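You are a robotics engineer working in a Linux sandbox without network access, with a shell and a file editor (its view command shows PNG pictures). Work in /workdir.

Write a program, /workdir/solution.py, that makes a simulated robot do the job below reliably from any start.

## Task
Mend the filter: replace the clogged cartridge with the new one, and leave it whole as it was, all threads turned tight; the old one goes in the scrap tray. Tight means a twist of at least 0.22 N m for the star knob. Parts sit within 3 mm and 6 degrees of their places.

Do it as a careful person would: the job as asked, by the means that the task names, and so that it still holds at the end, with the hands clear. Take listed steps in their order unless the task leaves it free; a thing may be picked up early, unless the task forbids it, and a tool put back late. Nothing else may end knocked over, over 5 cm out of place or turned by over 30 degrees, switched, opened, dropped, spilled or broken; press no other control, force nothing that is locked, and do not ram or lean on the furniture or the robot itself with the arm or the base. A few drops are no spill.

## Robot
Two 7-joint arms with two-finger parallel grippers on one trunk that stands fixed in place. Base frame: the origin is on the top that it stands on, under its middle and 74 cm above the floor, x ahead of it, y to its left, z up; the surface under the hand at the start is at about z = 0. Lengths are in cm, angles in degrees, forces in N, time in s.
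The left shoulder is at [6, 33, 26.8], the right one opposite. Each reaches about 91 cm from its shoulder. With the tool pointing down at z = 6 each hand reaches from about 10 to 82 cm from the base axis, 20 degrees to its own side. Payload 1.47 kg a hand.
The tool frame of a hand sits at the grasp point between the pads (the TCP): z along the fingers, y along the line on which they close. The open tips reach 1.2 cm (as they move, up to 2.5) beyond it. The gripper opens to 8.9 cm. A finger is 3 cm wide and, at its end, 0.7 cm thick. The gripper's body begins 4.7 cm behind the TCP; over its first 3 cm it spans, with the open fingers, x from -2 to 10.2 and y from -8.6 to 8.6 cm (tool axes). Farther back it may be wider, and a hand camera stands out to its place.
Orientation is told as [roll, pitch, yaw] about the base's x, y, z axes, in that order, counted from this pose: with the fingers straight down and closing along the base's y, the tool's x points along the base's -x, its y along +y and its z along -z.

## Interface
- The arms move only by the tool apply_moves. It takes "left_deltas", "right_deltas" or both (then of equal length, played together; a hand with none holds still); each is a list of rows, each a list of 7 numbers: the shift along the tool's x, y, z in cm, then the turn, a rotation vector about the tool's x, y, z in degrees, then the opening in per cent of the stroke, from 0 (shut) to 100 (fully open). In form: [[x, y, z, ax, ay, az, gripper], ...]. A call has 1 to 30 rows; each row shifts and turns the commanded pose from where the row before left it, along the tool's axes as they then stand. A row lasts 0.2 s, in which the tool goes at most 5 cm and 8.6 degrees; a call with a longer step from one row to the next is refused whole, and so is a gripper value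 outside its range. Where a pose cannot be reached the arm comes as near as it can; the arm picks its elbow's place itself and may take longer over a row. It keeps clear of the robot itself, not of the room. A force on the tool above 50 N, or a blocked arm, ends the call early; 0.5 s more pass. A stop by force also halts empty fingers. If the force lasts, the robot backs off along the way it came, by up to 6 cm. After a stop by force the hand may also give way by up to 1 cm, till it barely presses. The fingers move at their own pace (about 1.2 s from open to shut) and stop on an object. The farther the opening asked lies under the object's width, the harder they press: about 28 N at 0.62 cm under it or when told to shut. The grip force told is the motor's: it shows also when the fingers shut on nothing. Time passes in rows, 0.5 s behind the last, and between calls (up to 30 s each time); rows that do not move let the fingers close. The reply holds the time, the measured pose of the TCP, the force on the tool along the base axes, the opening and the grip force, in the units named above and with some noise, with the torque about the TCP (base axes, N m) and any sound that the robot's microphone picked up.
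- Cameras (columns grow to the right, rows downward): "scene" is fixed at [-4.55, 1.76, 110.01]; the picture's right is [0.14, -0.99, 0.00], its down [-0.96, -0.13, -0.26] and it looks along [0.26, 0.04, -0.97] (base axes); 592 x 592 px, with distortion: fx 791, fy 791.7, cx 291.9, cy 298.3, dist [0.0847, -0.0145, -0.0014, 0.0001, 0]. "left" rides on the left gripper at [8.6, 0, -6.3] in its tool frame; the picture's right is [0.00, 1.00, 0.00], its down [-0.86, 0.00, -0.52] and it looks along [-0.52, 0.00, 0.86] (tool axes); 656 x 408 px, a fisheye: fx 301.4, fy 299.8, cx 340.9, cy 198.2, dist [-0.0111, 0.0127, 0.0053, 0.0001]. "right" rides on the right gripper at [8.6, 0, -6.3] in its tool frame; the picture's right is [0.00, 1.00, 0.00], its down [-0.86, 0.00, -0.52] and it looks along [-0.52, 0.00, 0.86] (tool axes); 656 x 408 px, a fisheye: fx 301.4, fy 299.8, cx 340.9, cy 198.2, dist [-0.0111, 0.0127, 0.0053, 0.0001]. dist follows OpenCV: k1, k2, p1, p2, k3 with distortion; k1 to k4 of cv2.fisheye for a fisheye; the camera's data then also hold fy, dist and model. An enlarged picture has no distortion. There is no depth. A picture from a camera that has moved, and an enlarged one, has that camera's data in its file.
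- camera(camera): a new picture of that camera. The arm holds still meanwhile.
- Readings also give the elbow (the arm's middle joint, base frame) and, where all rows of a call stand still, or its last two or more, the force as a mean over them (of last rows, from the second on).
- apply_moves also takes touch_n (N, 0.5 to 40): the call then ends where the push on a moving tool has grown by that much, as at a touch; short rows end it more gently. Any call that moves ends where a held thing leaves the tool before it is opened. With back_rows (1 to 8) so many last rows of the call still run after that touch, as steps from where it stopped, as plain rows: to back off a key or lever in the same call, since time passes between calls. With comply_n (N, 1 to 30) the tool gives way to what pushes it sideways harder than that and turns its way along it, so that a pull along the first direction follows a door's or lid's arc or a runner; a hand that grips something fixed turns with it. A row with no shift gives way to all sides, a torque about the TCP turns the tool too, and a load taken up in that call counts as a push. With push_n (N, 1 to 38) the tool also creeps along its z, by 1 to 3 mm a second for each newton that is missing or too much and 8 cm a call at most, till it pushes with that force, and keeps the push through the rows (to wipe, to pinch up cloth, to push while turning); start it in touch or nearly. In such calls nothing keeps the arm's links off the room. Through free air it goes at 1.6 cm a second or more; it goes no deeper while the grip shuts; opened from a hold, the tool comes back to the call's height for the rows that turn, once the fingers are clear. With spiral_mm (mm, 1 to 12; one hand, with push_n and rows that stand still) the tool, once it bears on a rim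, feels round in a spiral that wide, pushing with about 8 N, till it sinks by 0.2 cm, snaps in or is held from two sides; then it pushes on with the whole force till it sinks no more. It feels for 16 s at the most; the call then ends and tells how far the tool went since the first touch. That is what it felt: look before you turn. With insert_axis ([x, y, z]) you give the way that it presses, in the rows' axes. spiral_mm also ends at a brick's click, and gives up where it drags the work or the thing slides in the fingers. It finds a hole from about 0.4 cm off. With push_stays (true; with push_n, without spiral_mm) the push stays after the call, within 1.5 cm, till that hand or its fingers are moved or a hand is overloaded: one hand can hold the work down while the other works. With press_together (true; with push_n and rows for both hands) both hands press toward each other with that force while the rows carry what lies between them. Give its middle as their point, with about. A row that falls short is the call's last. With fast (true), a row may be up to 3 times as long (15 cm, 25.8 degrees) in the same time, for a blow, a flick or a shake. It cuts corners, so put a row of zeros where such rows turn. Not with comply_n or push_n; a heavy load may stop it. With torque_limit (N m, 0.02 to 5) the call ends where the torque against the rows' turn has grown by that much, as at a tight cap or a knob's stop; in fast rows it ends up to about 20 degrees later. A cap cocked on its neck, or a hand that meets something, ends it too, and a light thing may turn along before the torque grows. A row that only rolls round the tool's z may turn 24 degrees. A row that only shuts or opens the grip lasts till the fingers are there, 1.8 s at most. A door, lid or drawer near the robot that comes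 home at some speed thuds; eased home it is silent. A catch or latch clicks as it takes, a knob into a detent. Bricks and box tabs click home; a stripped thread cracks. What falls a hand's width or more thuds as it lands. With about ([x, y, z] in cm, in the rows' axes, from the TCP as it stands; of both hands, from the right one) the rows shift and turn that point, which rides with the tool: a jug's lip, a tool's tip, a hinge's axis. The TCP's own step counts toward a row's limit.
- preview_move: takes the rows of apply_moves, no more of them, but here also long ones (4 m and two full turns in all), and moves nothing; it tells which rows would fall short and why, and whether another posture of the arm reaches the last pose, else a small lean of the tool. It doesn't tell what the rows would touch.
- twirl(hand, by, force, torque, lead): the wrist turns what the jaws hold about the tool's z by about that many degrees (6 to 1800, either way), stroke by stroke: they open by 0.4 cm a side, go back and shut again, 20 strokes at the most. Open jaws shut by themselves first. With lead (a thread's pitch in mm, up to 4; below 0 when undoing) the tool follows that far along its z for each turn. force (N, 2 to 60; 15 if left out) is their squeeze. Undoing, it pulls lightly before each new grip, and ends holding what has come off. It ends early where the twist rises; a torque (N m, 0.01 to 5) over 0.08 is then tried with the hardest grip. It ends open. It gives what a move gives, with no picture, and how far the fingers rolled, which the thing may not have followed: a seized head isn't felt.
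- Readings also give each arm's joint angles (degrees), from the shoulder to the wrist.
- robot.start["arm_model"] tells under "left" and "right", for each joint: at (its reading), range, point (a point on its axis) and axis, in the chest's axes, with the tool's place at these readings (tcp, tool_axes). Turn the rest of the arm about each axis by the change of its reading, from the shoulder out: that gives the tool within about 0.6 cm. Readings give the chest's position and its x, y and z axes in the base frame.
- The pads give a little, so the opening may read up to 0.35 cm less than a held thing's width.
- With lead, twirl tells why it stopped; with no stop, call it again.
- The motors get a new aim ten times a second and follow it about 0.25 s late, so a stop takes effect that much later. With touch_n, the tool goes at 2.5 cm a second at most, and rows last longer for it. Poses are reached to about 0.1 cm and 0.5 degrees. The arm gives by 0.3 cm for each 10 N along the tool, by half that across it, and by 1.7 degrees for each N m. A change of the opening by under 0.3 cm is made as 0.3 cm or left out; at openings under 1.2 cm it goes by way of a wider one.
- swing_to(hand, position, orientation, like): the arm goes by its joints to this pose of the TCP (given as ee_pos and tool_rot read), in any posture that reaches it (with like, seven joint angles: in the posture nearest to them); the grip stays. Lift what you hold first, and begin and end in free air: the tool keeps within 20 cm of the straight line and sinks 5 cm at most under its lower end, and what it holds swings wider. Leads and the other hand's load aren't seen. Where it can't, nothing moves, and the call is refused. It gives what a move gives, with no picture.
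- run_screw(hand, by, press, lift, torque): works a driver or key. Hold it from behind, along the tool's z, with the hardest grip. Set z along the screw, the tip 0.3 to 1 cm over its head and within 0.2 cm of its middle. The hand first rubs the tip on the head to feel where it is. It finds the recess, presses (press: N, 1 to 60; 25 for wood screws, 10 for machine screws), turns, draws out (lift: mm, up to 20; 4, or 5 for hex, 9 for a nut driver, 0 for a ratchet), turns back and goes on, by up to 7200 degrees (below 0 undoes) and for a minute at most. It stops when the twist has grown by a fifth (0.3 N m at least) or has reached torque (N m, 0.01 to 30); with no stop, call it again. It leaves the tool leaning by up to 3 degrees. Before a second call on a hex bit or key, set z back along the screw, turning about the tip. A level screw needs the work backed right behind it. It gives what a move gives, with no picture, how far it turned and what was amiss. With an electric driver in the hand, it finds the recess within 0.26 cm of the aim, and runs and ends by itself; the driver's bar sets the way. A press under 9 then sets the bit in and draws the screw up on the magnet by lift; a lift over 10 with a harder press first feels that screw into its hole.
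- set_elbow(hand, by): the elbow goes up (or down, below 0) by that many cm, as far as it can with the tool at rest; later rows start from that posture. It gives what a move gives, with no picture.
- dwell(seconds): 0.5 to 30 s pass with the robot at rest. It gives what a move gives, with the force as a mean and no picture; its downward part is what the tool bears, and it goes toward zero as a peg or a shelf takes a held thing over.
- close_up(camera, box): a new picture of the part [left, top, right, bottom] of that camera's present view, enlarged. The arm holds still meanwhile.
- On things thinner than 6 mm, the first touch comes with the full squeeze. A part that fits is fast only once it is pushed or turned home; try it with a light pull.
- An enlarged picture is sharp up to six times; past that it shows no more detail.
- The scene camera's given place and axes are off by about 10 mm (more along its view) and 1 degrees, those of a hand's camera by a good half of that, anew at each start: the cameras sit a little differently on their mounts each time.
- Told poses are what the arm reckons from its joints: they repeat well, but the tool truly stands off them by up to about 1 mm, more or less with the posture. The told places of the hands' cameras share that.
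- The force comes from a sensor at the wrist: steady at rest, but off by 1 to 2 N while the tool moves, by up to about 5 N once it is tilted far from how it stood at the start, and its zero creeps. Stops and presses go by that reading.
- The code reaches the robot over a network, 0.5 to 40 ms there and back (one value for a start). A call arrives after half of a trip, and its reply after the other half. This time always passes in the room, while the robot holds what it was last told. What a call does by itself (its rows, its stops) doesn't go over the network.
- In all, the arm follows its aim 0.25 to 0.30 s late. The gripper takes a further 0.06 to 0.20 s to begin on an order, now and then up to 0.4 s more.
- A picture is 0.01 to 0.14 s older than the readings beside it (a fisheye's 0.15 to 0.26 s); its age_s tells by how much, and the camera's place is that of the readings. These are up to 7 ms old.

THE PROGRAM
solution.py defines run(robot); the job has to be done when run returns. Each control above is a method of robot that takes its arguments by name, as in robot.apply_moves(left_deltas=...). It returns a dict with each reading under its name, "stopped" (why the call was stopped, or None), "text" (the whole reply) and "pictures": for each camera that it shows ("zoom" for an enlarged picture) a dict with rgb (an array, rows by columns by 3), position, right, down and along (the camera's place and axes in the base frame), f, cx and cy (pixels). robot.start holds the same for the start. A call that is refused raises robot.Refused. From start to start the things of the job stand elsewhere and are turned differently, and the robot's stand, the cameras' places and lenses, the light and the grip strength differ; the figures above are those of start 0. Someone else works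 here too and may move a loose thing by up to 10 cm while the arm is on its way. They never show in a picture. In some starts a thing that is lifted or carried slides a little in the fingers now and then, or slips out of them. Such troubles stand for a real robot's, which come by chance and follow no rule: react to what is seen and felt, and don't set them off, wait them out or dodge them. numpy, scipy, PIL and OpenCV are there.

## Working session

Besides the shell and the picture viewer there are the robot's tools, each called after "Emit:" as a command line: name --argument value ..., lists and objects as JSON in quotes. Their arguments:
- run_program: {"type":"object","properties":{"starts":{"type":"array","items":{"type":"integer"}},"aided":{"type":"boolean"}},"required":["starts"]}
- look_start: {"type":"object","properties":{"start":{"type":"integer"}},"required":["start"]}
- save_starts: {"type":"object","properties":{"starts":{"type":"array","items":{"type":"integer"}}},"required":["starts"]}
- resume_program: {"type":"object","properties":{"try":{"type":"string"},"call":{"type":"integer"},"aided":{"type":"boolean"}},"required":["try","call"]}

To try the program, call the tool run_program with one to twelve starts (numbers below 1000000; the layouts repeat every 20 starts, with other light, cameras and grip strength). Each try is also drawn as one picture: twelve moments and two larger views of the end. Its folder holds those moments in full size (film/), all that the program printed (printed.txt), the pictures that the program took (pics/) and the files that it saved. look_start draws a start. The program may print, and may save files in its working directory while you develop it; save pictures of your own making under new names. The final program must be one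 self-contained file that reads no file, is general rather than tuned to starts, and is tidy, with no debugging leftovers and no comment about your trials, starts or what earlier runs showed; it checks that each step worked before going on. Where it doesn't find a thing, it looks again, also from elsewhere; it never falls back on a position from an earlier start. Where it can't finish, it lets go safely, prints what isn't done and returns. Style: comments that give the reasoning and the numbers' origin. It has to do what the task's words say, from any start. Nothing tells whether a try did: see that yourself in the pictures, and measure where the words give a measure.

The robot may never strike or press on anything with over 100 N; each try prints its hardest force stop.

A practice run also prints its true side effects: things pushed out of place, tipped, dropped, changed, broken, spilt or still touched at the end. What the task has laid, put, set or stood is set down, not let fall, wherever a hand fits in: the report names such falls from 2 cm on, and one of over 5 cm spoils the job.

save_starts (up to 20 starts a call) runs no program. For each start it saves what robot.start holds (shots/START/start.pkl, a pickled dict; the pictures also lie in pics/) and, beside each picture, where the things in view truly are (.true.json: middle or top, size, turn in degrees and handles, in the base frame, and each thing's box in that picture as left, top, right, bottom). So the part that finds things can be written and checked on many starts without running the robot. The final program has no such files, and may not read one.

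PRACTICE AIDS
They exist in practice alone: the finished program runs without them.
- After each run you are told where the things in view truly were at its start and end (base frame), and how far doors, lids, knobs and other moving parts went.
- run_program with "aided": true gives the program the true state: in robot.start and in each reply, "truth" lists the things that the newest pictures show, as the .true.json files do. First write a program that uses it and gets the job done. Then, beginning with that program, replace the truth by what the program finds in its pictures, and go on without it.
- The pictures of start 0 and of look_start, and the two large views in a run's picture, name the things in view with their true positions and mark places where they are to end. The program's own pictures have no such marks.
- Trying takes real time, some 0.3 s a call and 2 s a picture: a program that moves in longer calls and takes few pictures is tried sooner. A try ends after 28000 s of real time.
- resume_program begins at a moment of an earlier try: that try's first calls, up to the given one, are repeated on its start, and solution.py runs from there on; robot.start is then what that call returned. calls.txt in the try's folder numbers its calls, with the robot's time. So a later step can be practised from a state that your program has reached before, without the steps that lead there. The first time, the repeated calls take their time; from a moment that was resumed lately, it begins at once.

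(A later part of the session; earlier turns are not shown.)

```bash
cd /workdir; cat src/45_plan.py; sed -n 1,230p src/50_work.py
```

```text
# --------------------------------------------------------------------------
# Ways to take a part and to put it down
# --------------------------------------------------------------------------

@dataclass(eq=False)
class Item:
    """One loose part, with where it last rested."""
    name: str
    kind: Kind
    must_stand: bool = True
    pose: Pose = None
    not_at: list = field(default_factory=list)  # where a close look did not find it

    @property
    def middle(self):
        return self.pose(UP * self.kind.middle)

    @property
    def stands(self):
        return self.pose.tilt < 1

    @property
    def lies(self):
        return 20 < self.pose.tilt < 160

    @property
    def facing(self):
        """The direction of its top where it lies, or of the cover's ears where that stands."""
        if self.lies:
            return heading(self.pose.axes[:, 2])
        return self.pose.spin if self.kind is COVER else 0

    def best_rest(self, axis):
        """Held with its axis so in the tool's axes, the tilt at which it is best put down, and
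        a cost for that. Each part rights itself from a tilt of over 20 degrees, so 12 may be left."""
        def cost(rest):
            lean, left = lean_for(axis, rest, MOST_LEAN if self.must_stand else STEEP)
            return (left if left < 12 else 10 * left) + self.must_stand * rest / 3 + abs(lean) / 10

        rest = min(self.kind.rests, key=cost)
        return rest, cost(rest)


def lean_for(axis, tilt, most):
    """The lean of the tool that brings an axis, given in the tool's axes, nearest to a tilt;
    and how far from that tilt it then is."""
    leans = np.arange(LEAST_LEAN, most + 0.1, 0.25)
    rise = axis[0] * np.sin(np.radians(leans)) - axis[2] * np.cos(np.radians(leans))
    left = np.abs(np.degrees(np.arccos(np.clip(rise, -1, 1))) - tilt)
    best = (left + np.abs(leans) / 20).argmin()
    return leans[best], left[best]


@dataclass(frozen=True)
class Grasp:
    """A way to take an item."""
    hand: Hand
    grip: Grip
    turn: float  # the tool's yaw, counted from the way that the item faces
    lean: float

    def pose(self, item):
        """The TCP and the tool's axes: the tips stay off the floor, the body off the item."""
        position, (low, high) = item.pose(UP * self.grip.height), item.kind.shape.span(item.pose)
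        tool = tool_down(item.facing + self.turn, self.lean)
        tips = np.abs(tool[2]) @ [FINGER, 0, TIP]
        z = max(position[2], low + tips + self.grip.clear, high - 3.4)
        return along_sight(position, position + tool[:, 2], z), tool

    def opening(self, item):
        """A part that has fallen over may lie against things, and leaves the fingers less room."""
        return self.grip.width + (SPARE if item.stands else SPARE - 1)

    def likeness(self, other):
        """How far it would fail for the same reason as another: by the fingers, by the
        gripper's body or by the arm."""
        turn, same_lean = abs(wrap(self.turn - other.turn)), self.lean == other.lean
        return ((self.grip is other.grip) * ((turn < 30 or turn > 150) + (turn < 30 and same_lean))
                + (self.hand is other.hand and same_lean) / 4)


def ways_to_take(item, hand):
    """A part that lies is stood up by taking it with the tool leaning back and its top toward
    the camera, and then leaning forward."""
    kind, leans = item.kind, (0, LEAST_LEAN, -15, 15, STEEP)
    grips = [grip for grip in (kind.grip, *kind.other_grips) if grip.tilts[0] <= item.pose.tilt <= grip.tilts[1]]
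    turns = (0, 180) if item.lies or kind is COVER else range(0, 360, 20)
    return [Grasp(hand, grip, turn + 90 * grip.endwise, lean) for grip, turn, lean in product(grips, turns, leans)]


@dataclass(frozen=True)
class Spot:
    """Where and how the load is to be put down."""
    place: np.ndarray
    yaw: float                # of the tool
    tilt: float = 0           # of the load
    most_lean: float = STEEP
    square: bool = False      # whether the load's own x has to lie along yaw


# --------------------------------------------------------------------------
# Finding, taking and putting down
# --------------------------------------------------------------------------

class Worker:
    """The robot at the bench. One hand works at a time while the other waits aside."""

    def __init__(self, robot):
        self.robot = robot
        self.hands = [Hand(robot, side) for side in ("left", "right")]
        self.hand = None    # the hand at work
        self.load = None    # the item that it holds
        self.held = None    # that item's pose in the tool's axes
        self.blocked = None  # a hand that could not get the item in question to its place
        self.bench = Bench()
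        self.body = None    # the filter's bolted body; its x runs through the studs
        self.bodies = {}    # the same as each hand reckons it, once its camera is calibrated
        self.items = []
        self.tray = None    # a place well inside the tray

    # Getting about

    def park(self, hand):
        """Out to its own side and high up, clear of the bench and the other arm."""
        position = at_height(hand.shoulder + 32 * direction(75 * np.sign(hand.shoulder[1])), 38)
        tool = tool_down(hand.yaw_for(position, 0))
        hand.rise(SURVEY)
        hand.swing(position, tool)
        if not hand.is_at(position, tool):
            hand.travel(position, tool, SURVEY)

    def use(self, hand):
        if self.hand not in (None, hand):
            self.park(self.hand)
        self.hand = hand
        return hand

    def nearest_hand(self, place):
        return min(self.hands, key=lambda hand: apart(hand.shoulder, place))

    def heights(self, without=None):
        resting = [item for item in self.items if item.pose and item is not self.load]
        return self.bench.heights(self.body, resting, without)

    def go(self, position, tool):
        """Travel to above a place, with the fingers or the load clear of all on the way.
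        Leaning back lowers the camera by 2 mm a degree; a steep lean is taken only at the end."""
        hand, lean = self.hand, lean_of(tool)
        on_the_way = tool_down(yaw_of(tool), min(lean, STEEP))
        points = self.held(self.load.kind.shape.edges[:, 0]) if self.load else np.array([[FINGER, 0, TIP]])
        points = np.r_[points @ hand.tool.T, points @ on_the_way.T]
        tallest = self.bench.tallest(self.heights(), hand.position, position, apart(points, [0, 0]).max() + 2)
        hand.travel(position, on_the_way,
                    max(CARRY - min(0, lean, lean_of(hand.tool)) / 5, tallest - points[:, 2].min() + 2.5))
        if lean > STEEP:
            hand.move(hand.aim, tool)

    def strain(self, hand, wrist):
        """A cost for a wrist being out of its ring, or where the other arm is in its way."""
        other, = set(self.hands) - {hand}
        return 3 * (max(0, -hand.ease(wrist)) + max(0, NEAREST + 4 - apart(wrist, other.shoulder)))

    def awkwardness(self, hand, position, tool, gap, heights):
        """A cost for a pose of a hand: for being near things, for strain, and for the last joint
        being far from its middle. Its ends are at 175 degrees."""
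        twist = abs(hand.twist(position, yaw_of(tool)))
        crowding = self.bench.crowding(heights, position + hand_outline(gap) @ tool.T)
        return crowding + self.strain(hand, position - 20 * tool[:, 2]) + twist / 100 if twist < 165 else np.inf

    # Finding

    def confirm(self, item, guess, reach=1.2):
        """Look closely whether an item rests near a guess; if so, note where exactly. Only
        on the bench top is its height known for sure."""
        kind = item.kind
        view = self.hand.look_closely(kind.box(guess, reach + 0.5))
        pose, score = fit_lying(view, kind, guess, reach) if guess.tilt > 1 else (guess, 0)
        if pose.tilt < 8:
            z = pose.foot[2] if pose.foot[2] > 0.3 else 0
            pose, score = fit_standing(view, kind, pose.upright(z), reach, rise=float(z > 0))
        if score > kind.sure:
            item.pose = right_way_round(view, kind, pose)
        return score > kind.sure

    def glance(self):
        """A picture, which also adds to what is known of the bench."""
        view = self.hand.look()
        self.bench.survey(view)
        return view

    def lookouts(self, leads):
        """Pictures from above each lead and then from all over the bench, each from three
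        sides. A hand with a load keeps to its own side."""
        sweep = [hand.shoulder + radius * direction(angle * np.sign(hand.shoulder[1]))
                 for angle, radius in ((-35, 35), (-20, 55), (25, 45), (80, 28)) for hand in self.hands]
        for lead in [*leads, *sorted(sweep, key=lambda place: self.nearest_hand(place) is not self.hand)]:
            hand = self.hand if self.load else self.use(self.nearest_hand(lead))
            radius = np.clip(apart(lead, hand.shoulder), 25, 58)
            position = at_height(hand.shoulder + radius * direction(hand.bearing(lead)), SURVEY)
            for twist in (0, 120, -120):
                with suppress(Blocked):
                    hand.travel(position, tool_down(hand.yaw_for(position, twist)), SURVEY)
                yield self.glance()

    def spot_standing(self, item, view, z):
        """Check the likeliest places in a picture for an item that stands at the height z."""
        return any(self.confirm(item, Pose(at_height(point, z)))
                   for point in sightings(view, item.kind, z, None)[:3])

    def is_possible(self, item, pose):
        """Whether an item at a pose is clear of the bench, the filter's block and the other items."""
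        points = pose.seen_from(self.body.foot, self.body.axes)(item.kind.shape.edges[:, 0])
        sunk = np.maximum(-points[:, 2], (BLOCK - np.abs(points)).min(1)).max()
        return sunk < 0.8 and all(np.linalg.norm(pose(UP * item.kind.middle) - other.middle) > 2.6
                                  for other in self.items if other.pose and other is not item)

    def fallen_poses(self, item, view, lead):
        """Scored poses at the likeliest places in a picture for an item that may rest in any way,
        on the bench or on the filter: on its block, or as high as the item's own seat."""
        kind = item.kind
        twins = [other.middle for other in self.items if other.kind is kind and other is not item]
        points = [point for point in sightings(view, kind, 0, lead)
                  if all(apart(along_sight(view.position, point, twin[2]), twin) > 2.5 for twin in twins)][:3]
        ledges = (COVER_SEAT, KNOB_SEAT + 0.3) if kind is KNOB else (COVER_SEAT + 0.3, STUD_TOP - 7.5)
        if apart(lead, self.body.foot) < 9:  # colours tell little against the filter's steel
            points.append(at_height(lead, ledges[0] + kind.middle))
        corners = np.array(list(product((-1, 1), repeat=3))) * [kind.reach + 3, kind.reach + 3, 2]
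        for point in filter(lambda point: view.shows(view.project(point)), points):
            floors = [0] + [z for z in ledges
                            if apart(along_sight(view.position, point, z + kind.top[0]), self.body.foot) < 9]
            close = self.hand.look_closely(point + corners)
            pose, score = fit_fallen(close, kind, point, floors)
            if self.is_possible(item, pose):
                let_down = sum(np.linalg.norm(pose(UP * kind.middle) - place) < 2 for place in item.not_at)
                yield score - 0.1 * let_down, right_way_round(close, kind, pose)

    def search(self, item, lead):
        """Find an item anew. A poor fit is believed only when more looks have shown no better."""
        best = 0, None
        for looks, view in enumerate(self.lookouts([lead])):
            for fit in self.fallen_poses(item, view, lead):
                score, pose = best = max(best, fit, key=lambda one: one[0])
                if score > item.kind.sure + max(0, 0.15 - looks / 100):
                    # Half a turn about its axis does not show; the way round that it was is kept.
                    item.pose = pose.spun(180 * (bool(item.pose) and pose.axes[:, 0] @ item.pose.axes[:, 0] < 0))
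                    return
        raise Trouble(f"{item.name} is nowhere to be seen")

    def spot_tray(self, view):
        """Note a place in the tray if the picture shows it: in its middle, or toward the
        robot where it stands far off. Half its width is 7.5 cm."""
        room = self.bench.tray_room(view)
        ease = np.max([hand.ease(self.bench.plan.places) for hand in self.hands], axis=0)
        if room.max() < 5:
            return False
        score = np.where(room > 4.4, room + np.minimum(ease, 2), -np.inf)
        self.tray = at_height(self.bench.plan.places.reshape(-1, 2)[score.argmax()], TRAY_FLOOR)
        return True

    def search_tray(self, leads):
        if not any(self.spot_tray(view) for view in self.lookouts(leads)):
            raise Trouble("the scrap tray is nowhere to be seen")

    # Taking

    def choose_grasp(self, item, goal, failed):
        """The best way to take an item that has to go to a goal: with room for the hand, fit to
        put the item down upright, unlike those that failed, and by a hand that suits both."""
        heights = self.heights(without=item)

        def cost(grasp):
            hand, (position, tool) = grasp.hand, grasp.pose(item)
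            return (self.awkwardness(hand, position, tool, grasp.opening(item), heights)
                    + item.best_rest(item.pose.axes[:, 2] @ tool)[1] + abs(grasp.lean) / 4
                    + 5 * (grasp.grip is not item.kind.grip) + 12 * sum(map(grasp.likeness, failed))
                    + max(apart(hand.shoulder, position), apart(hand.shoulder, goal)) / 8
                    + min(self.strain(hand, goal), 10) + 15 * (hand is self.blocked)
                    + 3 * (hand not in self.bodies) + (hand is not self.hand))

        ways = [(cost(grasp), grasp) for hand in self.hands for grasp in ways_to_take(item, hand)]
        for price, grasp in sorted(ways, key=lambda way: way[0]):
            position, tool = grasp.pose(item)
            if price < np.inf and all(grasp.hand.posture(at_height(position, z), tool) is not None
                                      for z in (position[2], CARRY + 5)):
                return grasp
        raise Trouble(f"{item.name} is out of reach")

    def pick(self, item, goal):
        """Take an item from where it rests, looking at it afresh on the way down."""
        failed, nudges = [], 0
        for _ in range(14):
            grasp, axis = self.choose_grasp(item, goal, failed), item.pose.axes[:, 2]
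            hand, (position, tool) = self.use(grasp.hand), grasp.pose(item)
            if nudges < 3 and self.is_hemmed_in(item, grasp, len(failed)):
                failed, nudges = [], nudges + 1
                self.make_room(item)
                continue
            try:
                self.go(position + UP * HOVER, tool)
            except Blocked:
                failed.append(grasp)
                continue
            hand.grip(grasp.opening(item))
            if hand.feel_down(position[2] + HOVER, BRISK):
                failed.append(grasp)
            elif not self.confirm(item, item.pose):
                failed.append(grasp)
                item.not_at.append(item.middle)
                self.search(item, item.middle)
            elif axis @ item.pose.axes[:, 2] > 0.95:  # else it calls for another grasp
                if self.close_on(item, grasp):
                    return
                failed.append(grasp)
        raise Trouble(f"{item.name} cannot be gripped")

    def is_hemmed_in(self, item, grasp, failures):
        """Whether even the best grasp leaves the hand no room. A part that stands is pushed
        only as a last resort, and never off its seat."""
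        if item.stands:
            return failures >= 4 and item.pose.foot[2] < 1
        position, tool = grasp.pose(item)
        outline = position + hand_outline(grasp.opening(item)) @ tool.T
        return failures >= 3 or self.bench.crowding(self.heights(without=item), outline) > 30

    def make_room(self, item):
        """Take away a part that stands in the way of a fallen one, or else push that one out."""
        for other in self.items:
            if (other.must_stand and other.stands and not item.stands and other.pose.foot[2] == 0
                    and apart(other.middle, item.middle) < other.kind.reach + item.kind.reach + 3):
                return self.bring(other, self.set_aside, other.middle)
```

```bash
cd /workdir; sed -n 231,500p src/50_work.py
```

```text
        with suppress(Blocked):
            self.nudge(item)

    def nudge(self, item):
        """Push an item out into the open with the shut fingers, and find it anew. They go
        down beside it, on a side where there is room for them, and for it on the other."""
        hand, heights = self.hand, self.heights(without=item)
        points, room = item.pose(item.kind.shape.edges[::5, 0]), self.bench.room(heights > TRAY_FLOOR)
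        centre, low = points.mean(0), points[:, 2].min()

        def stroke(bearing, aside, turn, lean):
            way, tool = direction(bearing), tool_down(bearing + turn, lean)
            behind = ((centre - points) @ way).max() + np.abs(way @ tool) @ [FINGER, 0.9, 2] + 0.4
            tips = at_height(centre - behind * way + aside * direction(bearing + 90), low + 1.1)
            return tips - TIP * tool[:, 2], tool, way * (NUDGE + 1), abs(aside) + abs(lean) / 10

        def cost(push):
            start, tool, shift, oddness = push
            swept = np.concatenate([points + share * shift for share in (0.4, 0.7, 1)])
            return (3 * self.awkwardness(hand, start, tool, 0, heights)
                    + self.awkwardness(hand, start + shift, tool, 0, heights) + self.bench.crowding(heights, swept)
                    + 2 * oddness - 3 * min(self.bench.under(room, centre + shift), 8))

        pushes = sorted((stroke(*push) for push in product(
            range(0, 360, 20), (0, -1.3, 1.3), range(0, 360, 90), (0, LEAST_LEAN, STEEP))), key=cost)
        hand.grip(0)
        for _ in range(3):
            start, tool, shift, _ = pushes[0]
            self.go(start + UP * HOVER, tool)
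            if not hand.feel_down(start[2] + HOVER, BRISK) and not hand.feel_down(start[2], GENTLE):
                hand.move(start + shift, step=GENTLE, touch_n=5)
                hand.move(hand.aim - unit(shift))
                break
            pushes = [push for push in pushes if apart(push[0], start) > 2]
        hand.rise(CARRY)
        hand.grip(STROKE)
        self.search(item, centre)

    def close_on(self, item, grasp):
        """Go down round an item, grip it and lift it; or come up again without it. One that
        stands is looked at once more, as the fingers would tip it if it had been moved."""
        hand, width, (position, tool) = self.hand, grasp.grip.width, grasp.pose(item)
        hand.settle(position + UP * HOVER, tool)
        hand.feel_down(position[2], BRISK if item.stands else GENTLE)
        if hand.is_at(position, tool) and (not item.stands or self.confirm(item, item.pose, 0.6)):
            hand.settle(*grasp.pose(item))
            hand.grip(0)
            if abs(hand.gap - width) < 0.35:
                self.take_hold(item, grasp.grip)
                hand.move(hand.aim + UP * 3, step=0.5)
                return True
            hand.grip(max(grasp.opening(item), hand.gap + 1.4))
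        hand.rise(position[2] + HOVER)
        return False

    def take_hold(self, item, grip):
        """The pads turn what they close on square to them, and centre it."""
        held, between = item.pose.seen_from(self.hand.position, self.hand.tool), UP * grip.height
        square = unit(held.axes[:, 2] * ([0, 1, 0] if grip.endwise else [1, 0, 1]))
        held = held.turned_about(between, turned(np.degrees(np.cross(held.axes[:, 2], square))))
        self.load, self.held = item, held.shifted(held(between) * [0, -1, 0])
        self.hand.load_width = grip.width
        item.not_at.clear()

    def load_pose(self):
        return self.held.carried_by(self.hand.position, self.hand.tool)

    def check_load(self):
        """Measure how the load sits in the fingers now, since it may have slid or swung:
        mostly by little, so the wide search comes second."""
        hand, kind, guess = self.hand, self.load.kind, self.load_pose()
        for swing in (18, 60):
            poses = [guess.turned_about(UP * kind.grip.height, turned(hand.tool[:, 1] * share * (swing - 18)))
                     for share in (-1, 1)] + [guess, guess.shifted(2 * hand.tool[:, 2])]
            view = hand.look_closely(np.concatenate([kind.box(pose, 0.8) for pose in poses]))
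            pose, score = fit_held(view, kind, guess, hand.tool, swing)
            if score > kind.sure:
                self.held = pose.seen_from(hand.position, hand.tool)
                return True
        return False

    # Putting down

    def pose_for(self, spot, z):
        """The TCP and the tool's axes with the load over a spot and its lowest point at z."""
        kind, lean = self.load.kind, lean_for(self.held.axes[:, 2], spot.tilt, spot.most_lean)[0]
        askew = wrap(heading(tool_down(0, lean) @ self.held.axes[:, 0]), 180) if spot.square else 0
        tool = tool_down(spot.yaw - askew, lean)
        load = self.held.carried_by(np.zeros(3), tool)
        return at_height(spot.place, z) - at_height(load(UP * kind.height / 2), kind.shape.span(load)[0]), tool

    def load_over(self, spot):
        """How far the load's lowest point is above a spot."""
        return self.load.kind.shape.span(self.load_pose())[0] - spot.place[2]

    def approach(self, spot, clear):
        """Carry the load over a spot, and bring it down to the height clear."""
        self.go(*self.pose_for(spot, clear))
        self.check_load()
        self.hand.move(*self.pose_for(spot, spot.place[2] + self.load_over(spot)), step=1.0)
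        return not self.hand.feel_down(self.pose_for(spot, clear)[0][2], BRISK)

    def lower(self, spot, clear):
        """Line the load up over a spot at the height clear, and lower it till it touches.
        Tells how far above the spot it came to rest."""
        hand = self.hand
        hand.settle(*self.pose_for(spot, clear))
        touched = hand.feel_down(self.pose_for(spot, spot.place[2] - 0.6)[0][2], GENTLE)
        self.check_load()
        return self.load_over(spot) if touched else np.inf

    def open_up(self):
        self.load.pose, gap = self.load_pose(), self.hand.load_width + SPARE
        self.load = self.hand.load_width = None
        self.hand.grip(gap)

    def let_go(self):
        """Open round the load and go up to where the camera sees it well."""
        hand = self.hand
        self.open_up()
        hand.rise(hand.position[2] + HOVER)
        if lean_of(hand.tool) > STEEP + 1:
            hand.move(hand.aim, tool_down(yaw_of(hand.tool)))

    def spot_at(self, place, tilt):
        """The spot at a place with the yaw that gives the hand most room. A load that is laid
        down has to lie so that it can be taken again with its top toward the camera."""
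        hand, heights, axis = self.hand, self.heights(), self.held.axes[:, 2]

        def cost(spot):
            position, tool = self.pose_for(spot, place[2])
            retake = abs(hand.twist(place, heading(-tool @ axis))) / 20 if tilt and self.load.must_stand else 0
            return self.awkwardness(hand, position, tool, hand.load_width + SPARE, heights) + retake

        for spot in sorted((Spot(place, hand.yaw_for(place, twist), tilt) for twist in spread(140, 20)), key=cost):
            if hand.posture(*self.pose_for(spot, place[2])) is not None:
                return spot
        return None

    def free_spot(self, hands, refused):
        """A spot on bare bench near the filter, which these hands reach too. The hand sweeps a
        circle of 13 cm; more room than that is of no use. For a steep lean the arm has to be
        stretched to between 52 and 57 cm, with a clear lane under the wrist."""
        hand, kind, places, heights = self.hand, self.load.kind, self.bench.plan.places, self.heights()
        tilt = self.load.best_rest(self.held.axes[:, 2])[0]
        steep = lean_for(self.held.axes[:, 2], tilt, MOST_LEAN)[0] > STEEP + 5
        room, radius = self.bench.room(heights > 0), apart(places, hand.shoulder)
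        lacks = [self.bench.room(heights > FILTER_TOP) - 15, room - 7 - kind.reach / 2, 20 * (room - 3.5 - kind.reach),
                 3 * (apart(places, [0, 0]) - 22), 3 * (57 - radius),  # off the mast; able to lean back
                 *(3 * (other.ease(places) - 6) for other in hands),
                 *(3 * (apart(places, other.shoulder) - 26) for other in self.hands),
                 *(3 * (apart(places, place) - 8) for place in refused)]
        if steep:
            inward = unit(hand.shoulder[:2] - places + 1e-6)
            lacks += [10 * (radius - 52), 10 * (57 - radius),
                      *(self.bench.under(room, places + back * inward) - 9 for back in (8, 16, 24))]
        score = np.minimum(lacks, 0).sum(0) - 0.1 * apart(places, self.body.foot)
        place = at_height(places.reshape(-1, 2)[score.argmax()], 0)
        refused.append(place)
        return Spot(place, hand.yaw_for(place, 0), tilt, MOST_LEAN) if steep else self.spot_at(place, tilt)

    def set_down(self, spot):
        """Put the load on a level spot that it is over, and see where it rests. Where it is
        laid down the finger tips may touch first, 1 cm early."""
        item, floor = self.load, spot.place[2]
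        self.check_load()
        if abs(self.lower(spot, floor + 2)) > (1.3 if spot.tilt else 0.5):
            return False
        self.let_go()
        if not self.confirm(item, item.pose if spot.tilt else item.pose.upright(floor)):
            self.search(item, spot.place)
        return True

    def set_aside(self, hands=()):
        """Put the load on bare bench, as upright as it can be. Tells whether it can stay there:
        the few spots fit for standing a part up are kept free."""
        item, refused = self.load, []
        if not item.stands:
            self.check_load()
        for _ in range(5):
            spot = self.free_spot(hands, refused)
            with suppress(Blocked):
                if spot and self.is_free(spot) and self.approach(spot, 3) and self.set_down(spot):
                    return item.stands and spot.most_lean == STEEP
        raise Trouble(f"there is no free place for {item.name}")

    def is_free(self, spot):
        """Look from above whether the new cartridge or the tray has been moved to a spot."""
        self.go(self.pose_for(spot, 0)[0], tool_down(spot.yaw, min(lean_of(self.pose_for(spot, 0)[1]), STEEP)))
        view, plan = self.glance(), self.bench.plan
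        taken = view.from_above(view.mask(["red"] if self.load.kind is NEW else ["red", "pale"]), plan, 0)
        return taken[apart(plan.places, spot.place) < 4.5].mean() < 0.1

    def bring(self, item, put, goal):
        """Have put set an item in its place, taking the item up anew where it has slipped
        out, where put found it badly held, or where the other hand has to take over."""
        self.blocked = None
        for _ in range(10):
            try:
                if self.load is not item:
                    self.pick(item, goal)
                try:
                    if put():
                        return
                except Blocked:
                    self.blocked = self.hand
                    if self.load:
                        self.set_aside(set(self.hands) - {self.hand})
            except Slipped:
                self.load, fell_from = None, self.hand.position
                self.hand.grip(item.kind.grip.width + SPARE)
                self.search(item, fell_from)
        raise Trouble(f"{item.name} will not go in its place")
```

```bash
cd /workdir; cat src/60_job.py; cat dev.py build.sh ev rc tl
```

```text
# --------------------------------------------------------------------------
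# The job
# --------------------------------------------------------------------------

class Mender(Worker):
    """The steps of the leaflet. The studs are told apart as the ends -1 and 1."""

    def __init__(self, robot):
        super().__init__(robot)
        self.cover = Item("the cover", COVER)
        self.old = Item("the clogged cartridge", OLD, must_stand=False)
        self.new = Item("the new cartridge", NEW)
        self.knobs = {-1: Item("the first knob", KNOB), 1: Item("the second knob", KNOB)}
        self.items = [self.cover, self.old, self.new, *self.knobs.values()]

    def steps(self):
        return [("find the filter, the new cartridge and the tray", self.look_round),
                ("take the first knob off", lambda: self.take_knob_off(-1)),
                ("take the second knob off", lambda: self.take_knob_off(1)),
                ("take the cover off", lambda: self.bring(self.cover, self.set_aside, self.body.foot)),
                ("put the clogged cartridge in the tray", self.scrap_old),
                ("seat the new cartridge", self.seat_new),
                ("put the cover on", self.put_cover_on),
                ("screw the second knob on", lambda: self.screw_knob_on(1, alone=True)),
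                ("screw the first knob on", lambda: self.screw_knob_on(-1, alone=False)),
                ("turn both knobs tight", self.tighten_both)]

    # Where the filter is

    def on_filter(self, end, z):
        """A point on the filter's axis (end 0) or on a stud's, as the working hand reckons."""
        return self.bodies.get(self.hand, self.body)([end * STUD, 0, z])

    def filter_yaw(self):
        """The yaw at which the fingers close across the line of the studs."""
        along = self.bodies.get(self.hand, self.body).spin
        return min((along, along + 180), key=lambda yaw: abs(self.hand.twist(self.body.foot, yaw)))

    def filter_hand(self):
        return min(self.bodies, key=lambda hand: apart(hand.shoulder, self.body.foot))

    def look_round(self):
        """The scene camera is off by up to 3 cm, so it only tells where to look."""
        leads = sightings(View(self.robot.start["pictures"]["scene"]), COVER, COVER_SEAT, None)[:1]
        for hand in self.hands:
            self.park(hand)
        scene = View(self.robot.camera(camera="scene")["pictures"]["scene"])
        leads = sightings(scene, COVER, COVER_SEAT, None)[:1] + leads
        if not any(self.spot_standing(self.cover, view, COVER_SEAT) for view in self.lookouts(leads)):
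            raise Trouble("the filter is nowhere to be seen")
        self.body, first = self.cover.pose.upright(0), self.hand
        for hand in sorted(self.hands, key=lambda hand: hand is not first):
            if hand is first or hand.ease(self.body.foot) > STUD:
                self.use(hand)
                self.calibrate()
                self.survey()
        self.cover.pose = self.body.upright(COVER_SEAT)
        self.old.pose = self.body.upright(CARTRIDGE_SEAT)
        for end, knob in self.knobs.items():
            knob.pose = Pose(self.on_filter(end, KNOB_SEAT))
        if not self.new.pose:
            self.search(self.new, (sightings(scene, NEW, 0, None) + [self.body.foot])[0])
        if self.tray is None:
            self.search_tray([])

    def survey(self):
        """From over the filter, look all round for bare bench, the tray and the new cartridge."""
        hand, position = self.hand, self.on_filter(0, SURVEY)
        for twist in (-135, -45, 45, 135):
            hand.travel(position, tool_down(hand.yaw_for(position, twist)), SURVEY)
            view = self.glance()
            self.spot_tray(view)
            if not self.new.pose:
                self.spot_standing(self.new, view, 0)

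    def calibrate(self):
        """Find how the camera sits on its hand, and where the filter is, from the knobs as
        they show from several sides and heights. The camera's told place is off by up to
        1.5 cm, and the parts have to meet within about 1 mm."""
        hand, marks = self.hand, []

        def body_at(values):
            return Pose([*values[6:8], 0], turned(UP * values[8]))

        def misses(values):
            rows = []
            for picture, end, pixel in marks:
                view, top = View(picture, values[:6]), body_at(values)([end * STUD, 0, FILTER_TOP])
                rows.append((view.project(top) - pixel) * np.linalg.norm(top - view.position) / picture["f"])
            return np.array(rows)

        first = values = np.r_[hand.mount, self.body.foot[:2], self.body.spin]
        doubt = np.array([1, 1, 1, 0.7, 0.7, 0.7, 3, 3, 5])
        # Over which end, how high and at what twist. The last have a knob as near as a load is,
        # yet 1 cm below the open tips. A second round, if needed, is a little apart.
        stations = [(0, 27, 20), (0, 20, 125), (0, 23, -135),
                    (-1, 16, -100), (-1, 16, 80), (1, 16, 130), (1, 16, -50)]
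        hand.grip(STROKE)
        for shift in (0, 25):
            for over, z, twist in stations:
                position = self.on_filter(over, z + shift / 25)
                hand.travel(position, tool_down(hand.yaw_for(position, twist + shift)),
                            SURVEY if not marks else position[2])
                hand.move(position)
                guesses = {end: Pose(self.on_filter(end, KNOB_SEAT)) for end in ([over] if over else [-1, 1])}
                view = hand.look_closely(np.concatenate([KNOB.box(guess, 1.8) for guess in guesses.values()]))
                for end, guess in guesses.items():
                    pose, score = fit_standing(view, KNOB, guess, reach=1.8, rise=2)
                    if score > KNOB.sure:
                        marks.append((view.picture, end, view.project(pose(UP * KNOB.height))))
                values = least_squares(lambda v: np.r_[misses(v).ravel() / 0.02, (v - first) / doubt],
                                       values, loss="soft_l1", x_scale=doubt).x
                hand.mount, self.bodies[hand] = values[:6], body_at(values)
            if len(marks) >= 8 and np.quantile(np.abs(misses(values)), 0.85) < 0.06:
                self.body = self.bodies[hand]
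                return
        raise Trouble("the filter's knobs cannot be measured")

    # Taking apart

    def straddle_knob(self, end):
        """Bring the open fingers round a knob that is on its stud."""
        hand, knob = self.use(self.filter_hand()), self.knobs[end]
        tool = tool_down(self.filter_yaw())
        hover = self.on_filter(end, KNOB_SEAT + KNOB.grip.height + HOVER)
        self.go(hover, tool)
        hand.grip(KNOB.grip.width + 1.6)
        hand.settle(hover, tool)
        if not self.confirm(knob, Pose(self.on_filter(end, KNOB_SEAT)), reach=0.3):
            raise Trouble(f"{knob.name} is not on its stud")
        grasp = self.on_filter(end, knob.pose.foot[2] + KNOB.grip.height)
        if hand.feel_down(grasp[2], BRISK):
            raise Trouble(f"something is in the way of the fingers at {knob.name}")
        hand.settle(grasp, tool)

    def unscrew(self, end):
        """The thread is six turns long, and one call makes two or three."""
        self.straddle_knob(end)
        hand, knob = self.hand, self.knobs[end]
        if not any("come off" in hand.twirl(-1800, torque=0.8) for _ in range(6)):
            raise Trouble(f"{knob.name} does not come off")
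        knob.pose = Pose(hand.position - UP * KNOB.grip.height)
        self.take_hold(knob, KNOB.grip)

    def take_knob_off(self, end):
        self.unscrew(end)
        self.bring(self.knobs[end], self.set_aside, self.body.foot)

    def scrap_old(self):
        """One that has fallen into the tray is set down there anew, if it can be gripped."""
        try:
            self.bring(self.old, self.put_in_tray, self.tray)
        except Trouble:
            if self.load or not self.is_in_tray(self.old.middle):
                raise

    def is_in_tray(self, place):
        """Whether a cartridge at a place is clear of the tray's outer edge."""
        self.hand.rise(CARRY)
        return self.bench.under(self.bench.tray_room(self.glance()), place) > OLD.reach - 0.5

    def put_in_tray(self):
        """The tray may have been moved, so it is looked at twice on the way down."""
        spot = self.spot_at(self.tray, self.old.best_rest(self.held.axes[:, 2])[0])
        if spot is None:
            raise Blocked("the tray is out of this arm's reach")
        self.go(*self.pose_for(spot, TRAY_FLOOR))
        if not self.spot_tray(self.glance()):
            self.search_tray([spot.place])
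        if apart(spot.place, self.tray) > 3:
            return False
        spot = replace(spot, place=self.tray)
        return (self.approach(spot, TRAY_RIM + 3)
                and self.bench.under(self.bench.tray_room(self.glance()), spot.place) > 3
                and self.set_down(spot) and self.is_in_tray(self.old.middle))

    # Putting together

    def held_upright(self, within):
        return self.held.axes[2, 2] < -np.cos(np.radians(within))

    def well_held(self):
        """Whether the load sits square enough in the fingers, and far enough on their pads,
        to be pushed home."""
        x, _, z = self.held(UP * self.load.kind.grip.height)
        return self.held_upright(6) and abs(x) < 0.8 and z < 1.1

    def seat_spot(self, end, seat):
        """The cover goes back the same way round, where the last joint allows it."""
        place, yaw = self.on_filter(end, seat), self.filter_yaw()
        if self.load.kind is not COVER:
            return Spot(place, yaw)
        ears = heading(tool_down(yaw) @ self.held.axes[:, 0])
        turn = abs(wrap(ears - self.body.spin)) > 90 and abs(self.hand.twist(place, yaw + 180)) < 150
        return Spot(place, yaw + 180 * turn, square=True)

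    def fit_load(self, end, seat, clear):
        """Lower the load onto the filter till its foot is at the height seat. It is lined up
        at the height clear. One that is badly held is set aside, to be taken anew."""
        hand = self.hand
        if hand in self.bodies and self.held_upright(6):
            spot = self.seat_spot(end, seat)
            self.approach(spot, clear)
            for _ in range(3):
                if not (self.check_load() and self.well_held()):
                    break
                short = self.lower(spot, clear)
                if 0.2 < short < np.inf:  # on a rim: the fits leave about 1 mm, as does the arm's play
                    hand.follow([(hand.aim, hand.aim_tool)], still=2, push_n=10, spiral_mm=3)
                    self.check_load()
                    short = self.load_over(spot)
                if -0.5 < short < 0.25:
                    return True
                hand.rise(self.pose_for(spot, clear)[0][2])
        self.set_aside([self.filter_hand()])
        return False

    def is_seated(self, item, end, seat):
        """Within the 3 mm that the task allows."""
        place = self.on_filter(end, seat)
        if not self.confirm(item, Pose(place, item.pose.upright(0).axes), reach=0.3):
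            self.search(item, place)
        return item.pose.tilt < 6 and np.linalg.norm(item.pose.foot - place) < 0.3

    def fit_part(self, item, seat, clear):
        def put():
            if not self.fit_load(0, seat, clear):
                return False
            self.let_go()
            return self.is_seated(item, 0, seat)

        self.bring(item, put, self.body.foot)

    def seat_new(self):
        self.fit_part(self.new, CARTRIDGE_SEAT, CARTRIDGE_SEAT + 3.5)

    def put_cover_on(self):
        self.fit_part(self.cover, COVER_SEAT, CARTRIDGE_SEAT + NEW.height + 1.5)

    def tighten(self, by, torque):
        """Turn the knob between the fingers till it takes a twist. Pads that slip on it at
        nearly that twist show as much."""
        for _ in range(6):
            stopped = self.hand.twirl(by, torque)
            slipped_at = re.search(r"at about ([\d.]+) N m", stopped)
            if "torque asked for" in stopped or slipped_at and float(slipped_at[1]) > SNUG - 0.05:
                return True
        return False

    def knob_is_home(self, end):
        self.hand.rise(KNOB_SEAT + KNOB.grip.height + HOVER)
        return self.is_seated(self.knobs[end], end, KNOB_SEAT)

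    def screw_knob_on(self, end, alone):
        """A knob that is alone tips the cover, and runs about 100 degrees past its seat in doing
        so. It is slackened by that much, so that the other can draw the cover level."""
        knob = self.knobs[end]

        def put():
            if not self.fit_load(end, THREAD_START, STUD_TOP + 1.5):
                return False
            # It stays on the stud's tip while the fingers are centred on the stud's axis.
            self.open_up()
            self.hand.settle(self.on_filter(end, THREAD_START + KNOB.grip.height), tool_down(self.filter_yaw()))
            snug = self.tighten(1800, SNUG)
            if snug and alone:
                self.hand.twirl(-110, torque=0.8)
            if self.knob_is_home(end) and snug:
                return True
            if apart(knob.pose.foot, self.on_filter(end, 0)) < 0.5:
                self.unscrew(end)
            return False

        self.bring(knob, put, self.body.foot)

    def tighten_both(self):
        for end in (1, -1):
            self.straddle_knob(end)
            if not (self.tighten(180, TIGHT) and self.knob_is_home(end)):
                raise Trouble(f"{self.knobs[end].name} does not get tight")

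    def stand_back(self):
        """Leave nothing in the hand, and the hand clear of the bench."""
        def put_down_here():
            self.hand.feel_down(0, BRISK)
            self.let_go()

        for put_down in (self.set_aside, put_down_here):
            with suppress(Trouble, Slipped, self.robot.Refused):
                if self.load and self.hand.load_width:
                    put_down()
        with suppress(Trouble, Slipped, self.robot.Refused):
            if self.hand:
                self.park(self.hand)


def run(robot):
    mender = Mender(robot)
    steps = mender.steps()
    try:
        while steps:
            steps[0][1]()
            steps.pop(0)
    except (Trouble, robot.Refused) as trouble:
        print(f"Stopped: {trouble}. Not done: " + "; ".join(name for name, _ in steps) + ".")
    mender.stand_back()


# ---- development logging (not part of the final program)
import functools, time as _time, traceback, pickle as _pk
_LOG = open("log.txt", "a")
_S = {"d": 0, "t": 0, "n": 0, "truth": None}
def _f(x):
    if isinstance(x, np.ndarray): return str(np.round(x, 2).tolist()) if x.size <= 4 else (f"tool({yaw_of(x):.0f})" if x.shape == (3, 3) else "arr")
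    if isinstance(x, Pose): return f"P{np.round(x.foot, 2).tolist()} tilt {x.tilt:.1f} spin {heading(x.axes[:, 2] if 20<x.tilt<160 else x.axes[:, 0]):.0f}"
    if isinstance(x, Item): return x.name.split()[1]
    if isinstance(x, Kind): return x.colours[0]
    if isinstance(x, Hand): return x.side
    if isinstance(x, Grasp): return f"G({x.hand.side} h{x.grip.height} turn {x.turn} lean {x.lean})"
    if isinstance(x, Spot): return f"S({_f(x.place)} yaw {x.yaw:.0f} tilt {x.tilt} most {x.most_lean})"
    if isinstance(x, (float, np.floating)): return f"{x:.2f}"
    if isinstance(x, (list, tuple)): return "(" + ", ".join(map(_f, x[:4])) + ")"
    if isinstance(x, (View,)) or callable(x): return "."
    return str(x)[:150]
def _log(*a): _LOG.write(f"{_S['t']:6.1f} #{_S['n']:<3d} p{_S.get('p',2):<3d} " + " " * _S["d"] + " ".join(map(str, a)) + "\n"); _LOG.flush()
def _wrap(f, name, skip, enter=True):
    @functools.wraps(f)
    def g(*a, **k):
        s = name + "(" + ", ".join([_f(x) for x in a[skip:]] + [f"{n}={_f(v)}" for n, v in k.items()]) + ")"
        if enter: _log(s)
        _S["d"] += 1
        try: r = f(*a, **k)
        except BaseException as e:
            _S["d"] -= 1; _log("!!", name, type(e).__name__, e); raise
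        _S["d"] -= 1
        extra = ""
        if name == "check_load": extra = "held " + _f(a[0].held) + f" lean {np.degrees(np.arctan2(a[0].held.axes[0,2],-a[0].held.axes[2,2])):.1f} gap {a[0].hand.gap}"
        if name == "calibrate": extra = _f(a[0].body) + " " + str(a[0].hand.mount.round(2))
        if name in ("fit_fallen", "fit_lying") and _S["truth"]:
            c = r[0](UP * a[1].height / 2); T = [t for t in _S["truth"] if "centre" in t]
            if T:
                t = min(T, key=lambda t: np.linalg.norm(t["centre"] - c)); extra = f"TRUE {t['name'][:6]} off {_f(c - t['centre'])} tilt {t['tilt']}"
        if name == "spot_tray": extra = _f(a[0].tray)
        if name in ("feel_down", "twirl", "swing"): extra = _f(a[0].position) + f" gap {a[0].gap} rolled {a[0].reply.get('fingers rolled','')}"
        if r is not None or extra or not enter: _log(name if enter else s, "->", _f(r), extra)
        return r
    return g
for _c, _ns, _e in ((Worker, "park nudge search search_tray pick lower set_down set_aside let_go", True), (Worker, "check_load spot_tray choose_grasp free_spot close_on", False),
                (Mender, "calibrate survey unscrew scrap_old put_in_tray fit_load fit_part screw_knob_on tighten_both", True),
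                (Mender, "well_held is_seated is_in_tray", False), (Hand, "swing twirl feel_down", False)):
    for _n in _ns.split():
        if hasattr(_c, _n): setattr(_c, _n, _wrap(getattr(_c, _n), _n, 1, _e))
for _n in ("fit_standing", "fit_held", "fit_lying", "fit_fallen"):
    globals()[_n] = _wrap(globals()[_n], _n, 2 if _n == "fit_fallen" else 9, False)
def _dump(m):
    P = lambda p: p and (p.foot, p.axes)
    _pk.dump(dict(mount={h.side: h.mount for h in m.hands}, bodies={h.side: P(b) for h, b in m.bodies.items()}, bare=m.bench.bare, red=m.bench.red,
                  arm=m.robot.start['arm_model'], tray=m.tray, items=[P(i.pose) for i in m.items], hand=m.hand and m.hand.side,
                  lens={h.side: ({k: v for k, v in h.lens.items() if k != "rgb"}, h.lens_tool) for h in m.hands}), open(f"state_{_S['n']}.pkl", "wb"))
def _dumping(f):
    def g(self, *a, **k):
        _dump(self); return f(self, *a, **k)
    return g
for _n in ("search", "pick", "unscrew", "fit_load"): setattr(Mender, _n, _dumping(getattr(Mender, _n)))
_INJECT = 0
_mi = Mender.__init__
def _minit(self, robot):
    _mi(self, robot); _S["m"] = self
    _S["rng"] = np.random.default_rng(int(abs(robot.start["chest position"][0] * 1e4 + robot.start["right_ee_pos"][0] * 1e3 + robot.start["pictures"].get("scene", {"position": [1]})["position"][0] * 1e5)) + _INJECT)
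    _S["left"] = {}
Mender.__init__ = _minit
def _inject(k):
    """Drop each item at most once, after a random number of carried rows."""
    m = _S.get("m")
    if not m or not m.load or not m.hand.load_width: return k
    key = m.hand.side + "_deltas"; rows = k[key]; name = m.load.name
    left = _S["left"].setdefault(name, int(_S["rng"].uniform(3, 200 if m.load.kind in (KNOB, COVER) else 90)))
    _S["left"][name] = left - len(rows)
    if not 0 < left <= len(rows): return k
    wide = min(100, 100 * (m.hand.load_width + 0.8) / STROKE); Z = [0] * 6
    head = rows[:max(0, min(left, 22) - 3)] + [r[:6] + [wide] for r in rows[max(0, min(left, 22) - 3):min(left, 22)]]
    _log("INJECT", name)
    return {key: head + [Z + [wide], Z + [wide], Z + [0], Z + [0]]}
class _Robot:
    def __init__(s, r): s.r = r; s.start = r.start; s.Refused = r.Refused
    def __getattr__(s, n):
        def g(**k):
            _S["n"] += 1
            if n == "apply_moves" and _INJECT: k = _inject(k)
            r = getattr(s.r, n)(**k); _S["t"] = r.get("time", _S["t"])
            if n in ("camera", "close_up"): _S["p"] = _S.get("p", 2) + 1
            if n == "set_elbow": _log("elbow", r[k["hand"] + "_joint angles"])
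            if n == "close_up" and _S.get("m") and "truth" in r: _S["truth"] = r["truth"]
            st = r.get("stopped")
            if st and "as much as was asked" not in st and n != "twirl": _log("STOP", n, st[:300])
            for l in r["text"].split("\n"):
                if any(w in l for w in ("sound", "heard", "thud", "click", "crack")) : _log("SOUND", l[:200])
            return r
        return g
_run = run
def run(robot):
    global print
    _p = print
    def print(*a): _log("PRINT", *a); _p(*a)
    try: _run(_Robot(robot))
    except Exception:
        _log(traceback.format_exc()); raise
    _log("END cpu", _time.process_time())
#!/bin/bash
# build.sh [final | N (inject seed)]
cd /workdir; cat src/*.py > solution.py; [ "$1" = final ] || sed "s/^_INJECT = 0/_INJECT = ${1:-0}/" dev.py >> solution.py
python -c "exec(open('solution.py').read().replace('open(\"log.txt\", \"a\")','None'))" && wc -l solution.py
#!/bin/bash
# events of a run number
for d in /workdir/runs/$1_start*; do r=$(basename $d); echo "== $r $(tail -1 $d/log.txt | cut -c1-60)"; /workdir/lg $r ${2:-150} | grep -E "INJECT|STOP|SOUND|PRINT|nudge\(|search\(|search_tray\(|well_held\(\) -> False|check_load\(\) -> False|fit_load -> False|set_down -> False|is_seated.*False|close_on.*False|Traceback|!! (swing|pick|fd)" | grep -v "it sank and bears" | head -${3:-14}; done
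#!/bin/bash
# recovery story of one try
/workdir/lg $1 400 | cut -c8- | grep -E "INJECT|STOP|SOUND|PRINT|nudge\(|search\(|fit_fallen| fl |choose_grasp|close_on|free_spot|check_load\(\) -> False|well_held\(\) -> False|fit_load ->|set_down ->|set_aside ->|is_seated|is_in_tray|Traceback|!! (pick|search)|Error" | sed 's/choose_grasp([^)]*)[^>]*>/cg/; s/free_spot(.*) -> S/free /; s/fit_fallen(\([^)]*\), (\([^)]*\)))/ff[\2]/; s/close_on(.*) ->/close/; s/; the commanded.*//; s/  */ /g; s/ p[0-9]* / /' | sed -n "${2:-1,200}p" | cut -c1-${3:-170}
#!/bin/bash
# tl RUN from to [lines]
/workdir/lg $1 400 | cut -c8- | awk -F'#' -v a=$2 -v b=$3 '$2+0>=a && $2+0<=b' | grep -vE "${5:-elbow|^#[0-9]+ +p[0-9]+ +(fh|pick\(|set_aside\(|set_down\(|lower\(|let_go\()}" | sed 's/choose_grasp(.*) -> G/cg /; s/free_spot(.*) -> S/free /; s/fit_fallen(\(\[[^]]*\]\), (\([^)]*\))) ->/ff\1/; s/fit_standing([^)]*) ->/fs/; s/close_on(.*) ->/close/; s/ p[0-9]* / /; s/  */ /g' | cut -c1-135 | head -${4:-50}
```

```bash
cd /workdir; ./tl 035_start17 540 670 90
```

```text
#545 fd(10.30, 0.50) -> False [45.9, -31.97, 10.17] gap 5.76
#547 fs (P[45.95, -32.0, 0.0] spin 168, 0.92) 
#549 fd(2.80, 0.50) -> False [46.0, -32.0, 2.75] gap 5.76
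#551 fs (P[45.94, -32.01, 0.0] spin 167, 0.88) 
#557 close True 
#557 fit_load(1, 11.20, 14.00)
#558 INJECT the second knob
#558 !! fit_load Slipped 
#560 search(second, [45.91, -32.04, 13.46])
#567 fl (P[45.64, -39.27, 3.09] tilt 179.0 spin 14, 0.85) TRUE star k off [-0.09, 0.02, 0.09] tilt 180
#567 ff[45.8, -38.8, 3.0] (P[45.64, -39.27, 3.09] tilt 179.0 spin 14, 0.85) TRUE star k off [-0.09, 0.02, 0.09] tilt 180
#567 cg (right h0.6 turn 120 lean -25) 
#573 fd(11.91, 0.50) -> False [46.07, -40.12, 11.86] gap 3.28
#575 fl (P[45.58, -39.29, 2.98] tilt 177.8 spin -167, 0.80) TRUE star k off [-0.14, 0.06, -0.02] tilt 180
#581 fd(4.27, 0.20) -> False [46.01, -39.94, 4.29] gap 3.28
#588 STOP apply_moves stopped in row 7 (right hand): the held thing left the tool; the commanded pose is now the measured one
#588 !! close_on Slipped 
#588 !! pick Slipped 
#590 search(second, [45.97, -40.03, 7.05])
#597 fl (P[45.75, -39.86, 3.28] tilt 179.8 spin -38, 0.86) TRUE star k off [0.05, 0.04, 0.28] tilt 180
#597 ff[46.2, -40.0, 3.0] (P[45.75, -39.86, 3.28] tilt 179.8 spin -38, 0.86) TRUE star k off [0.05, 0.04, 0.28] tilt 180
#597 cg (right h0.6 turn 180 lean -25) 
#603 fd(12.12, 0.50) -> False [46.64, -39.89, 12.08] gap 3.24
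#605 fl (P[45.65, -39.82, 2.97] tilt 177.6 spin 142, 0.79) TRUE star k off [-0.11, 0.08, -0.03] tilt 180
#608 fd(4.26, 0.20) -> False [46.39, -39.84, 4.26] gap 3.24
#615 close True 
#615 fit_load(1, 11.20, 14.00)
#617 check_load() -> True held P[-0.47, -0.04, 1.68] tilt 25.2 spin 0 lean 154.8 gap 1.88
#617 free ([59.0, -53.0, 0.0] yaw 159 tilt 90 most 65) 
#627 check_load() -> True held P[-0.48, 0.04, 1.68] tilt 27.3 spin -0 lean 152.7 gap 1.88
#630 fd(5.89, 0.50) -> False [56.33, -51.99, 5.87] gap 1.88
#632 check_load() -> True held P[-0.41, 0.04, 1.61] tilt 25.3 spin -0 lean 154.7 gap 1.88
#636 STOP apply_moves stopped in row 13 (right hand): the arm was blocked (hand on something outside); the commanded pose is now the me
#636 fd(2.15, 0.20) -> True [56.43, -52.1, 4.32] gap 1.88
#638 check_load() -> True held P[-0.49, 0.04, 1.73] tilt 28.1 spin 1 lean 151.9 gap 1.88
#638 lower -> 1.51 
#638 set_down -> False 
#638 free ([60.0, -45.0, 0.0] yaw 167 tilt 90 most 65) 
#648 check_load() -> True held P[-0.32, 0.01, 1.56] tilt 24.3 spin 1 lean 155.7 gap 1.88
#650 STOP apply_moves stopped in row 18 (right hand): the held thing left the tool; the commanded pose is now the measured one
#650 SOUND heard: thud
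#650 !! fd Slipped 
#650 !! set_aside Slipped 
#650 !! fit_load Slipped 
#651 SOUND heard: thud, thud, thud, thud
#652 search(second, [57.33, -44.36, 14.26])
#659 fl (P[23.38, -52.61, 0.45] tilt 90.8 spin -78, 0.42) TRUE clogge off [-5.5, -24.08, -3.17] tilt 0
#659 ff[27.0, -52.8, 3.0] (P[23.38, -52.61, 0.45] tilt 90.8 spin -78, 0.42) TRUE clogge off [-5.5, -24.08, -3.17] tilt 0
#661 fl (P[57.78, -62.51, 3.19] tilt 64.3 spin -91, 0.48) TRUE clogge off [28.56, -33.86, 0.24] tilt 0
#661 ff[57.8, -63.6, 3.0] (P[57.78, -62.51, 3.19] tilt 64.3 spin -91, 0.48) TRUE clogge off [28.56, -33.86, 0.24] tilt 0
#663 fl (P[52.27, -62.59, 3.02] tilt 64.2 spin -90, 0.47) TRUE clogge off [23.07, -33.94, 0.07] tilt 0
#663 ff[52.2, -63.6, 3.0] (P[52.27, -62.59, 3.02] tilt 64.2 spin -90, 0.47) TRUE clogge off [23.07, -33.94, 0.07] tilt 0
#669 fl (P[54.92, -68.08, -5.69] tilt 54.0 spin -89, 0.51) TRUE clogge off [25.74, -39.29, -8.41] tilt 0
#669 ff[52.6, -62.8, 3.0] (P[54.92, -68.08, -5.69] tilt 54.0 spin -89, 0.51) TRUE clogge off [25.74, -39.29, -8.41] tilt 0
```

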